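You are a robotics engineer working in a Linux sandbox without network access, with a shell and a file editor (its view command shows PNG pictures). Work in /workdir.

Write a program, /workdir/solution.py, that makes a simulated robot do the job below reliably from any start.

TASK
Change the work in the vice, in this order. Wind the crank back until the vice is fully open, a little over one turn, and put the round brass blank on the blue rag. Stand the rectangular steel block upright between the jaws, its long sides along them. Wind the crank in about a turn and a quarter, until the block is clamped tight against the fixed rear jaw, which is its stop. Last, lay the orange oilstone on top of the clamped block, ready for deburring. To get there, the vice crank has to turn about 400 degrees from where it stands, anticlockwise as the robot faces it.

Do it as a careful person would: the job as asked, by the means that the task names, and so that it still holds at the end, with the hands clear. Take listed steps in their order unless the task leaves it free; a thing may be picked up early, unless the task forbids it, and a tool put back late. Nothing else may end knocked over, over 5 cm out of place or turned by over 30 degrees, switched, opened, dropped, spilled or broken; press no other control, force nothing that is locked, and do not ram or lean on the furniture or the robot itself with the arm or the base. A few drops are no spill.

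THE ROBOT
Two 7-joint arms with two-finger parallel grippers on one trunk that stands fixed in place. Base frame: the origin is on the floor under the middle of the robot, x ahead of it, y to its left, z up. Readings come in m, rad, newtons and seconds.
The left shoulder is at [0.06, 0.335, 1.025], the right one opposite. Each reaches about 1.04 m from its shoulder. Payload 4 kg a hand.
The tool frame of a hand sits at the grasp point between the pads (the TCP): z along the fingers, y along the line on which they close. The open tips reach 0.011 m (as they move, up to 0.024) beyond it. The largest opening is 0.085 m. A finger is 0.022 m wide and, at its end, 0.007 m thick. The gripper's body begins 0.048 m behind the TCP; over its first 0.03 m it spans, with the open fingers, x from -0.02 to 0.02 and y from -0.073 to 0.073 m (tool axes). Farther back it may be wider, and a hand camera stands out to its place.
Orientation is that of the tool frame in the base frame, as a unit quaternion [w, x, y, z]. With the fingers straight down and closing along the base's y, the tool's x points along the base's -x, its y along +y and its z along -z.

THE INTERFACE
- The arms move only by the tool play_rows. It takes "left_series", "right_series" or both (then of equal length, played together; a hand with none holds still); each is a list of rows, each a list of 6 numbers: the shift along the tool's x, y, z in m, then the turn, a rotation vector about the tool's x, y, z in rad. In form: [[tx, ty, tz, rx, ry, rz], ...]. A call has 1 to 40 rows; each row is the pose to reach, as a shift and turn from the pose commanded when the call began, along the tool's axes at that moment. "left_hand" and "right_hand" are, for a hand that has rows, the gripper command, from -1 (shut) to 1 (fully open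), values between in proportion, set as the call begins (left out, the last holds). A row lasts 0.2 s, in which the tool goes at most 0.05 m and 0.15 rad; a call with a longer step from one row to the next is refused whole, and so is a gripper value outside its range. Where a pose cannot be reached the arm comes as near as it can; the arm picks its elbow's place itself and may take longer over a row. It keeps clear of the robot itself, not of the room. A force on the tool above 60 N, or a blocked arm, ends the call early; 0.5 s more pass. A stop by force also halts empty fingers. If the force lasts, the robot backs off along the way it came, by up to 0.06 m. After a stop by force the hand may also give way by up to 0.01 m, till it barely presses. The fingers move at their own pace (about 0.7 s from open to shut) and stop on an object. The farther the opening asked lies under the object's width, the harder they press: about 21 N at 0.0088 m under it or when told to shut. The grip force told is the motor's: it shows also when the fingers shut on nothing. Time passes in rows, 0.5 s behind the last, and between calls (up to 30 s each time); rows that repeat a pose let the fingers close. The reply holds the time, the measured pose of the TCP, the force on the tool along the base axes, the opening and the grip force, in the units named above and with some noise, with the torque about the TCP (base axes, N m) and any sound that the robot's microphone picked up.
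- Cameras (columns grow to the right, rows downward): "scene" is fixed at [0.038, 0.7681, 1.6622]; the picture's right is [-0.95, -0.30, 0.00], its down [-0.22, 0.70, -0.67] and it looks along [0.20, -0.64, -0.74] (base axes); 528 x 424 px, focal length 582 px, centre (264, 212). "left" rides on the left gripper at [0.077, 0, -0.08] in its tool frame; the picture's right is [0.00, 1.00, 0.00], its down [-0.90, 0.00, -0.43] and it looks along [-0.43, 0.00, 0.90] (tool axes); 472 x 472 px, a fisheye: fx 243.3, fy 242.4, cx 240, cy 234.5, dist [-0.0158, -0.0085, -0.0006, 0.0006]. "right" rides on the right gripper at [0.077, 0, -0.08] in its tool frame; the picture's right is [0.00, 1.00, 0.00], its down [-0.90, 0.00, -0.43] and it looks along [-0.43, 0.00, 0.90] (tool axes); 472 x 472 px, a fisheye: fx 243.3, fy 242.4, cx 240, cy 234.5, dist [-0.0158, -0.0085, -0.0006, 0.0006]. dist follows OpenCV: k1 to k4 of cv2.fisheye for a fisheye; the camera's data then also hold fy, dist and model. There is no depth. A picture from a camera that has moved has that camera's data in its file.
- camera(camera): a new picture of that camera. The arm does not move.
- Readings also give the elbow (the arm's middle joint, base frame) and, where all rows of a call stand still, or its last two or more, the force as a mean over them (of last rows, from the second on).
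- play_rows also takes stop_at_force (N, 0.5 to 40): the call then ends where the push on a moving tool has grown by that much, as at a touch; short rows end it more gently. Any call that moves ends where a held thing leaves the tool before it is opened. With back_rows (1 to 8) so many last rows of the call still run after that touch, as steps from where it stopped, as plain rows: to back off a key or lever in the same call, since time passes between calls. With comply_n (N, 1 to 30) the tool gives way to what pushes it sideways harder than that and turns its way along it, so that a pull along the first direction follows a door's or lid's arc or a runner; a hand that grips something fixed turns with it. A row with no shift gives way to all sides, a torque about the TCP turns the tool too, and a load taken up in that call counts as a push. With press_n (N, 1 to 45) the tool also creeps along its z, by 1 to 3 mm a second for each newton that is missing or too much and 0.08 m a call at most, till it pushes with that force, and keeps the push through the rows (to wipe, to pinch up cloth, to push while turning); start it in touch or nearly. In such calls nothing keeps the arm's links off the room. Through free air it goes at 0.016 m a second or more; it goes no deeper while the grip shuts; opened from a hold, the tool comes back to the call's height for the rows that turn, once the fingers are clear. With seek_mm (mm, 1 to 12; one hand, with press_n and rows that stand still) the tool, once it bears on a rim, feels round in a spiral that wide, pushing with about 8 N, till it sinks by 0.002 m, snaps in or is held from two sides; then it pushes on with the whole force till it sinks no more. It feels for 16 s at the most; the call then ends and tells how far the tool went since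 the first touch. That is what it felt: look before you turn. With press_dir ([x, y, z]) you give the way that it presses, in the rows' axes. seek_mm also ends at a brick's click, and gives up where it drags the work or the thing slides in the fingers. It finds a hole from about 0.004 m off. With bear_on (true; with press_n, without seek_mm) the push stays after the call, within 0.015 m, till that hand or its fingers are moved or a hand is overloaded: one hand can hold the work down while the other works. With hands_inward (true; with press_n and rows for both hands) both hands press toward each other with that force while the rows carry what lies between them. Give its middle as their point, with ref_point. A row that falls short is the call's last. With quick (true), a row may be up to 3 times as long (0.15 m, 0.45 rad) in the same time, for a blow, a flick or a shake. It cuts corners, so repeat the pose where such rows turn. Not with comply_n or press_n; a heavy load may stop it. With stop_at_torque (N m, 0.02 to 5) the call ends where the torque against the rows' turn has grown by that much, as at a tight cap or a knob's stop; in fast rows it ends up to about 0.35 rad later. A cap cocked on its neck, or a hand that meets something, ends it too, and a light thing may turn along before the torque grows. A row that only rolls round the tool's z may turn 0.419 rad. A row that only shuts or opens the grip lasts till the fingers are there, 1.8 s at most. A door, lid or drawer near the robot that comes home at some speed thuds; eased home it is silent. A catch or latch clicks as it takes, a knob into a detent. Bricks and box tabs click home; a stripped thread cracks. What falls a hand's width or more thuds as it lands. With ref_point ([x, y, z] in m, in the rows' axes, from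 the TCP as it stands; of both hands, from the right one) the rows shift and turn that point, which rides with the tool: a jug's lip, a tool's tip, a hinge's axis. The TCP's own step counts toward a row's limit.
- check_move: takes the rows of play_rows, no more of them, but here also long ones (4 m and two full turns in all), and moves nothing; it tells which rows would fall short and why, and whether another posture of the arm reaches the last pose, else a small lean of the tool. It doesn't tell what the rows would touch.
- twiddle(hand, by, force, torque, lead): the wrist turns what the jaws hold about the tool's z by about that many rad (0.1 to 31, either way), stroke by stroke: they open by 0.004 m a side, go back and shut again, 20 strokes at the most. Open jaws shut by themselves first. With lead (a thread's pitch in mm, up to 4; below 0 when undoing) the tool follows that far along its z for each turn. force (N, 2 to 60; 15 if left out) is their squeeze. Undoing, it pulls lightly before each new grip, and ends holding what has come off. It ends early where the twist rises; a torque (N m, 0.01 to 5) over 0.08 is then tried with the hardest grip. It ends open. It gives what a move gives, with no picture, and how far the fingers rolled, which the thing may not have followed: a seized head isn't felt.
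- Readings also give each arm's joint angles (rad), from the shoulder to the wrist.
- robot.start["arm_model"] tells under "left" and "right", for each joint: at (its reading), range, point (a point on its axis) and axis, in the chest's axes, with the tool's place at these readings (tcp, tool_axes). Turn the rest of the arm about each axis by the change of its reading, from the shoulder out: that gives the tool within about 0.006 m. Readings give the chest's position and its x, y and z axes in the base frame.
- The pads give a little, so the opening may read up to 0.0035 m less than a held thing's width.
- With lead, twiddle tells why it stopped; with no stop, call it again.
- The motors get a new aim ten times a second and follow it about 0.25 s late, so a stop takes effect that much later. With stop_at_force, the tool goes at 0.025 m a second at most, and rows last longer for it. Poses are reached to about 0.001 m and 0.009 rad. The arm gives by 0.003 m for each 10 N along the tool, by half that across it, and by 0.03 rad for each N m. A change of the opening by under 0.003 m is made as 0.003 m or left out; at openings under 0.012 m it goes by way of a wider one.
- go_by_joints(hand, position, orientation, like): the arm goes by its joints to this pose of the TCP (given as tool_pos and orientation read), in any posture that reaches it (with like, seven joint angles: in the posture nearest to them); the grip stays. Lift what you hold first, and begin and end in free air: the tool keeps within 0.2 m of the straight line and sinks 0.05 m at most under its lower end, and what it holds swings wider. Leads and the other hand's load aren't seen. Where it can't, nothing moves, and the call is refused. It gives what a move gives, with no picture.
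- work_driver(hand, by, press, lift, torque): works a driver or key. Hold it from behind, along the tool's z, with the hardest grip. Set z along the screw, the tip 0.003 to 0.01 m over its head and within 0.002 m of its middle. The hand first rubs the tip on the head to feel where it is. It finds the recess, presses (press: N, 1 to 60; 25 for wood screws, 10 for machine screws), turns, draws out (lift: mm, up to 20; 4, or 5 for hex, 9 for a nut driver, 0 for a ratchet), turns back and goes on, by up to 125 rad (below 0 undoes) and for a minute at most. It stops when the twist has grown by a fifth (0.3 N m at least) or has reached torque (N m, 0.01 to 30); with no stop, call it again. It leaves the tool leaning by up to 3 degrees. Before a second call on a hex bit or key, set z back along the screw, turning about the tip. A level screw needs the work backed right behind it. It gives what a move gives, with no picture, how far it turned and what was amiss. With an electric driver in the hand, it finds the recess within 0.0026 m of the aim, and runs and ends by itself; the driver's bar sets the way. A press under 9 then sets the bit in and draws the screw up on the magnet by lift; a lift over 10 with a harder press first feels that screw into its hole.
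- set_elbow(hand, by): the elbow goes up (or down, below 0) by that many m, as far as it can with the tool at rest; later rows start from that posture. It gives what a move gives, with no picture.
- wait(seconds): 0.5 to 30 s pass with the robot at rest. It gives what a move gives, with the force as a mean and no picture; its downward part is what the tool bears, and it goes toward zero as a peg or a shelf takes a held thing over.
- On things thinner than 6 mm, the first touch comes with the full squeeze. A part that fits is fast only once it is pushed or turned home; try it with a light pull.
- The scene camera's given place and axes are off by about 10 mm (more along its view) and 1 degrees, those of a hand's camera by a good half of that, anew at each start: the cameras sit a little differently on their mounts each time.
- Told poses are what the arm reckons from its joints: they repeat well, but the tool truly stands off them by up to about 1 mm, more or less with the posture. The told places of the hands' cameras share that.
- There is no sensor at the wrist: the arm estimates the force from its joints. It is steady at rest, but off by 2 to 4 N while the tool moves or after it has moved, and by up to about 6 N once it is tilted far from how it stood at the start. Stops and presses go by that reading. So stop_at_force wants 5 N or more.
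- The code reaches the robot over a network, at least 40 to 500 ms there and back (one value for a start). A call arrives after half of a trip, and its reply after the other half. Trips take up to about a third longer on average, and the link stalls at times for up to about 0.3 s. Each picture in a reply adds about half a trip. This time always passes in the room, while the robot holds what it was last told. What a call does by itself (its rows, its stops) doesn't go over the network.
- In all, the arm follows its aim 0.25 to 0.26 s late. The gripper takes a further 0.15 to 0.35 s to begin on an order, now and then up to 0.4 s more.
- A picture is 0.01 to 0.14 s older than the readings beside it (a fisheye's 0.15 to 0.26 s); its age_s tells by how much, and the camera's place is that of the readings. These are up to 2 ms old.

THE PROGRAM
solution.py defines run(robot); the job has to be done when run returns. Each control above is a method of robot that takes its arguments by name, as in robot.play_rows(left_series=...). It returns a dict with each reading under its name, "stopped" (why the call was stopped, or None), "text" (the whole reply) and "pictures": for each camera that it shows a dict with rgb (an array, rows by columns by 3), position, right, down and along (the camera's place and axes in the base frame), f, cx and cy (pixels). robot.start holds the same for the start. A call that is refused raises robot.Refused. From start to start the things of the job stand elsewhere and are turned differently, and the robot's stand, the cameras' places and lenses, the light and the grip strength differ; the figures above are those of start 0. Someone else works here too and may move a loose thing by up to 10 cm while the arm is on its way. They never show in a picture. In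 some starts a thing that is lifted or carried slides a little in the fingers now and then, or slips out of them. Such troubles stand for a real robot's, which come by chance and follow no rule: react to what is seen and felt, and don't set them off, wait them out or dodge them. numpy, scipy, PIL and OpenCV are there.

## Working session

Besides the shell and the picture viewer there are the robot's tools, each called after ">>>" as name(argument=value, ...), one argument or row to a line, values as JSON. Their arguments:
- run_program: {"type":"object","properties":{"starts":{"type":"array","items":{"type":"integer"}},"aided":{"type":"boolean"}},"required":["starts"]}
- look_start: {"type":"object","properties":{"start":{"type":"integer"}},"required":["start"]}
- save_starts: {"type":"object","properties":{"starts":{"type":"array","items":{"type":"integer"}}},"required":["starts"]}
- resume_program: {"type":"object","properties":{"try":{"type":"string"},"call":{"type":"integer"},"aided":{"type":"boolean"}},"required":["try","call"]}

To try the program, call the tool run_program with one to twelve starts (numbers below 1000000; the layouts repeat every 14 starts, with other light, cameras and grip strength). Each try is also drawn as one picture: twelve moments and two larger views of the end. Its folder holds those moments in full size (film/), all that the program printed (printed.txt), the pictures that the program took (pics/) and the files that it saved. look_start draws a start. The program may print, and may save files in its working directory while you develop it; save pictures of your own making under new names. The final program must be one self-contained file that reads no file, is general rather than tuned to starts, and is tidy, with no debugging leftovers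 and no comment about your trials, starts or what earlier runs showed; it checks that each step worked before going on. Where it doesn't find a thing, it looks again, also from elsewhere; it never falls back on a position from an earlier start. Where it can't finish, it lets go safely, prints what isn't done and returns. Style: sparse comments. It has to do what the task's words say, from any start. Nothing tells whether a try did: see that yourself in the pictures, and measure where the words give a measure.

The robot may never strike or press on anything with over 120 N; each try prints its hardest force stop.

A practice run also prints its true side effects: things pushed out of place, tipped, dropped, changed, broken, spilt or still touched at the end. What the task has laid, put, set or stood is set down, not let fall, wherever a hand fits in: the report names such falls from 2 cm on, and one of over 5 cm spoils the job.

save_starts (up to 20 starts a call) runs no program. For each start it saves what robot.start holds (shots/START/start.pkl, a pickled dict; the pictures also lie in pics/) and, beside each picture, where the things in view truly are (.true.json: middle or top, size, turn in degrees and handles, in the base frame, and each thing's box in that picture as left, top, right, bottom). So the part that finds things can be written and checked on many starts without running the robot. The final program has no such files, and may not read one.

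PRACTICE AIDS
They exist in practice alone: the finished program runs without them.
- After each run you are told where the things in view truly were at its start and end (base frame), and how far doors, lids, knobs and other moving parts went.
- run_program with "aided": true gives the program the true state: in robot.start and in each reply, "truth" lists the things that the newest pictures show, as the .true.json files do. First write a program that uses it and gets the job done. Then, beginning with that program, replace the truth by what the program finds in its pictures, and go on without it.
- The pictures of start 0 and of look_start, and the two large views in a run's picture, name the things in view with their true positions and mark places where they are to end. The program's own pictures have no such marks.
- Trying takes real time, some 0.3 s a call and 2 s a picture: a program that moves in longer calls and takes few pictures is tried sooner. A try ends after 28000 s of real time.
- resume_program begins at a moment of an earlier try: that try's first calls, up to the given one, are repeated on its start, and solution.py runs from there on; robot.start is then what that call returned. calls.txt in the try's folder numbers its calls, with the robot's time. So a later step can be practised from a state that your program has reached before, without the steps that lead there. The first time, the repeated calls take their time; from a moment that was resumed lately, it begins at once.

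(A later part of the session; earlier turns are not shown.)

```bash
cd /workdir && sed -n 1560,1625p solution.py; for s in 222 216 223; do echo "== $s"; ls runs/019_start$s/pics | grep png | tr '\n' ' '; echo; grep camera runs/019_start$s/calls.txt | awk '{printf "%s@%s ", $1, $2}'; echo; done; cat dev/story.sh
```

```text
    def hover(self, name):
        """Brings a hand over the thing, where it has just been seen to be, and gives the plan for it."""
        for attempt in range(4):
            plan, located = self.plan(name), attempt > 0 or name in self.unsure
            view = self.look(plan.hand, plan.grip.pose @ shift(z=-HOVER))
            self.eyes.review(set(SHAPES) - self.done - {name}, [view])
            if self.eyes.confirm(name, view) or (located and not self.eyes.gone(name, view)):
                break
            self.locate(name, 3)
        else:
            raise Trouble(f"the {name} does not keep still")
        plan = self.plan(name)
        over = plan.grip.pose @ shift(z=-HOVER)
        distance, angle = apart(self.body.pose(plan.hand), over)
        if distance < 0.035 and angle < 0.4:
            self.body.move(plan.hand, over)
        else:
            self.travel(plan.hand, over)
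        return plan

    def holds(self, plan):
        return self.body.grips(plan.hand) and -0.005 < self.body.gap(plan.hand) - plan.grip.width < 0.0095

    def track(self, name, plan):
        """Notes where the held thing is, and makes sure that it is still held."""
        self.scene.things[name] = plan.grip.held.at(self.body.pose(plan.hand) @ plan.grip.held.pose)
        if not self.holds(plan):
            raise Trouble(f"the {name} is not in the fingers")

    def take(self, name, plan):
        self.body.set_gap(plan.hand, plan.grip.opening)
        if self.reach(plan.hand, plan.grip.pose):
            if not self.eyes.unmoved(name, self.picture(plan.hand)):
                raise Trouble(f"the {name} has been moved")
            self.body.set_gap(plan.hand, 0)
        if not self.holds(plan):
            self.planner.bar(plan.hand, plan.grip.pose @ shift(z=-HOVER), 0.008)
            raise Trouble(f"the fingers did not get round the {name}")

    def convey(self, name, plan):
        """Carries the thing to over its place, and gives a view of it there."""
        arrived = self.body.follow(plan.hand, plan.way)
        self.track(name, plan)
        if not arrived:
            raise Trouble(f"the way of the {name} is blocked")
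        return self.picture(plan.hand)

    def lower(self, hand, name, place):
        """Lowers the load till it touches; true if that is at the place, even if it has slid down in the fingers."""
        if self.reach(hand, shift(z=0.008) @ place, TOUCH[name]):
            self.body.move(hand, shift(z=-0.045) @ place, 0.0015, stop_at_force=TOUCH[name])
        return -0.015 < self.body.pose(hand)[2, 3] - place[2, 3] < SLIDE[name]

    def set_down(self, name, plan, view):
        hand, goal = plan.hand, plan.place @ plan.grip.held.pose
        rise = shift(z=(plan.way[-1] - plan.place)[2, 3])
        held = self.eyes.in_hand(name, view, plan.grip.held)
        if not self.planner.admits(hand, name, plan.grip.width, goal @ inv(held.pose), rise):
            held = plan.grip.held
        plan = plan._replace(grip=plan.grip._replace(held=held))
        for aside in (0, 0.002, -0.002, 0.004, -0.004):
            place = shift(*aside * self.scene.vice[:3, 0]) @ goal @ inv(held.pose)
            self.body.trim(hand, rise @ place)
            landed = self.holds(plan) and self.lower(hand, name, place)
            self.track(name, plan)
== 222
000_left.png 000_right.png 000_scene.png 002_left.png 009_right.png 014_right.png 017_right.png 022_right.png 027_right.png 036_left.png 041_left.png 046_left.png 051_left.png 055_left.png 059_left.png 063_left.png 067_left.png 137_left.png 142_left.png 150_left.png 154_left.png 158_left.png 162_left.png 165_left.png 169_left.png 173_left.png 178_left.png 182_left.png 191_left.png 196_left.png 201_left.png 206_left.png 214_left.png 283_right.png 292_left.png 297_left.png 301_left.png 310_left.png 313_left.png 316_left.png 
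2@1.2 7@20.2 10@25.7 13@29.5 17@38.4 21@44.3 27@59.0 31@64.0 35@72.0 39@79.3 42@92.1 45@101.8 48@107.2 51@113.1 109@259.5 114@268.1 121@283.3 124@289.7 128@296.1 131@319.1 134@324.8 138@331.6 141@347.2 146@356.2 150@364.2 158@378.4 162@392.3 167@402.9 171@412.6 179@426.2 243@568.5 251@587.8 256@596.3 260@604.8 268@617.7 271@622.6 274@627.2 
== 216
000_left.png 000_right.png 000_scene.png 002_left.png 012_left.png 018_left.png 023_left.png 028_left.png 032_left.png 041_right.png 045_right.png 050_right.png 055_right.png 059_right.png 063_right.png 066_right.png 071_right.png 135_left.png 140_left.png 145_left.png 154_left.png 163_right.png 168_right.png 173_right.png 177_right.png 182_right.png 186_right.png 191_right.png 196_right.png 201_right.png 209_right.png 266_right.png 269_right.png 278_right.png 283_right.png 288_right.png 296_right.png 300_right.png 304_right.png 
2@1.3 9@18.9 13@37.0 17@44.0 21@59.2 24@64.9 31@79.7 34@84.2 38@93.4 42@99.3 45@105.5 48@116.3 51@119.5 55@124.5 108@258.6 113@267.7 117@276.1 125@287.8 133@305.4 138@317.1 142@325.2 146@332.8 150@339.1 154@348.5 158@365.7 163@377.8 167@388.3 175@403.1 227@518.6 230@534.3 238@556.5 243@565.7 247@573.4 255@588.0 259@594.4 263@600.4 
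== 223
000_left.png 000_right.png 000_scene.png 002_left.png 009_left.png 013_left.png 017_left.png 024_left.png 028_left.png 036_right.png 040_right.png 046_right.png 052_right.png 058_right.png 062_right.png 065_right.png 069_right.png 136_left.png 142_left.png 146_left.png 156_left.png 164_right.png 172_right.png 176_right.png 179_right.png 183_right.png 186_right.png 192_right.png 196_right.png 205_right.png 271_right.png 274_right.png 280_right.png 284_right.png 292_right.png 295_right.png 299_right.png 
2@1.1 7@18.8 10@33.2 13@37.7 18@54.7 21@60.1 27@72.9 30@78.4 34@88.7 38@103.8 43@109.8 46@124.2 49@126.7 52@130.9 108@266.8 113@284.7 117@292.8 126@309.1 133@324.1 140@347.8 143@360.1 146@365.7 149@378.7 152@398.3 157@409.2 161@419.7 169@433.1 230@563.0 233@575.7 238@584.2 242@592.2 250@606.1 253@610.8 256@614.7 
# story.sh run name : what happened to a thing
awk -v n="$2" '/^> bring/{f=($3==n)} f' $1/log.txt | grep -E "^DROP|^!|truth:|sight $2|plan|in_hand|lower|admits|unmoved|in_place (True|False)|^> bring|stopped|GIVE" | grep -v "^> lower\|^! pick\|^! bring" | sed -E 's/ [0-9.]+s$//; s/milled steel //; s/short brass //; s/ crank [0-9.]+//; s/stopped in row/STOP/' | cut -c1-${3:-140}
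```

```bash
cd /workdir && python3 - <<'E'
from PIL import Image, ImageDraw
rows = {222: ["137_left","142_left","150_left","154_left","158_left","165_left"],
        216: ["269_right","278_right","283_right","288_right","296_right","300_right"],
        223: ["164_right","172_right","176_right","179_right","186_right","196_right"]}
S=300
im=Image.new("RGB",(S*6,S*3))
for r,(s,ps) in enumerate(rows.items()):
    for c,p in enumerate(ps):
        t=Image.open(f"runs/019_start{s}/pics/{p}.png").convert("RGB").resize((S,S))
        ImageDraw.Draw(t).text((4,4),f"{s} {p}",fill=(255,255,0))
        im.paste(t,(c*S,r*S))
im.save("/tmp/retries.png")
E
sed -n 108,124p runs/019_start222/calls.txt | tr '\n' ';'; echo; sed -n 230,250p runs/019_start216/calls.txt | tr '\n' ';'; echo; sed -n 133,163p runs/019_start223/calls.txt | tr '\n' ';'
```

```text
108 259.4 s play_rows;109 259.5 s camera;110 261.6 s play_rows;111 262.8 s play_rows;112 266.9 s play_rows;113 268.1 s wait;114 268.1 s camera;115 270.9 s play_rows;116 272.4 s play_rows;117 273.6 s play_rows;118 275.1 s play_rows;119 281.4 s go_by_joints;120 283.2 s play_rows;121 283.3 s camera;122 288.8 s go_by_joints;123 289.6 s play_rows;124 289.7 s camera;
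230 534.3 s camera;231 536.5 s play_rows;232 537.8 s play_rows;233 542.1 s play_rows;234 543.8 s play_rows;235 553.8 s go_by_joints;236 554.9 s go_by_joints;237 556.3 s play_rows;238 556.5 s camera;239 558.9 s play_rows;240 560.2 s play_rows;241 564.4 s play_rows;242 565.6 s wait;243 565.7 s camera;244 568.4 s play_rows;245 572.1 s play_rows;246 573.2 s wait;247 573.4 s camera;248 574.4 s play_rows;249 576.1 s play_rows;250 578.6 s play_rows;
133 324.1 s camera;134 328.7 s play_rows;135 329.9 s play_rows;136 334.2 s play_rows;137 335.8 s play_rows;138 346.6 s go_by_joints;139 347.8 s play_rows;140 347.8 s camera;141 359.2 s go_by_joints;142 360.0 s play_rows;143 360.1 s camera;144 364.9 s go_by_joints;145 365.7 s play_rows;146 365.7 s camera;147 377.8 s go_by_joints;148 378.6 s play_rows;149 378.7 s camera;150 397.4 s go_by_joints;151 398.2 s play_rows;152 398.3 s camera;153 402.7 s play_rows;154 403.9 s play_rows;155 408.1 s play_rows;156 409.2 s wait;157 409.2 s camera;158 413.6 s play_rows;159 418.6 s play_rows;160 419.6 s wait;161 419.7 s camera;162 420.6 s play_rows;163 423.6 s play_rows;
```

View /tmp/retries.png

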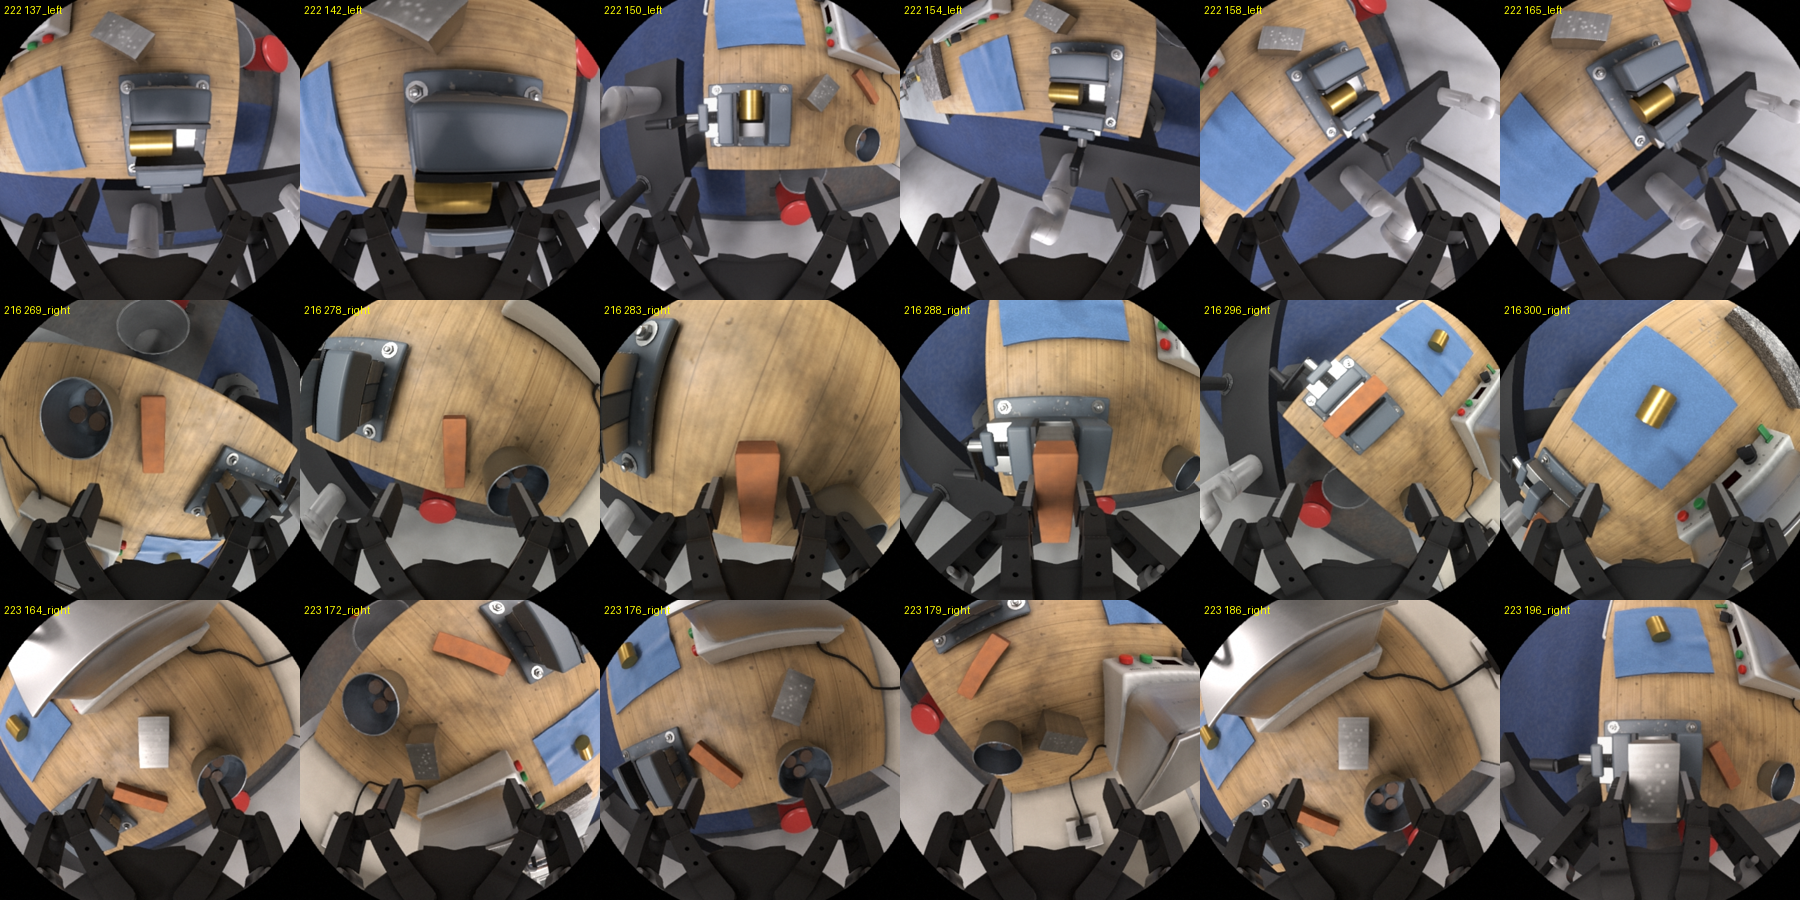

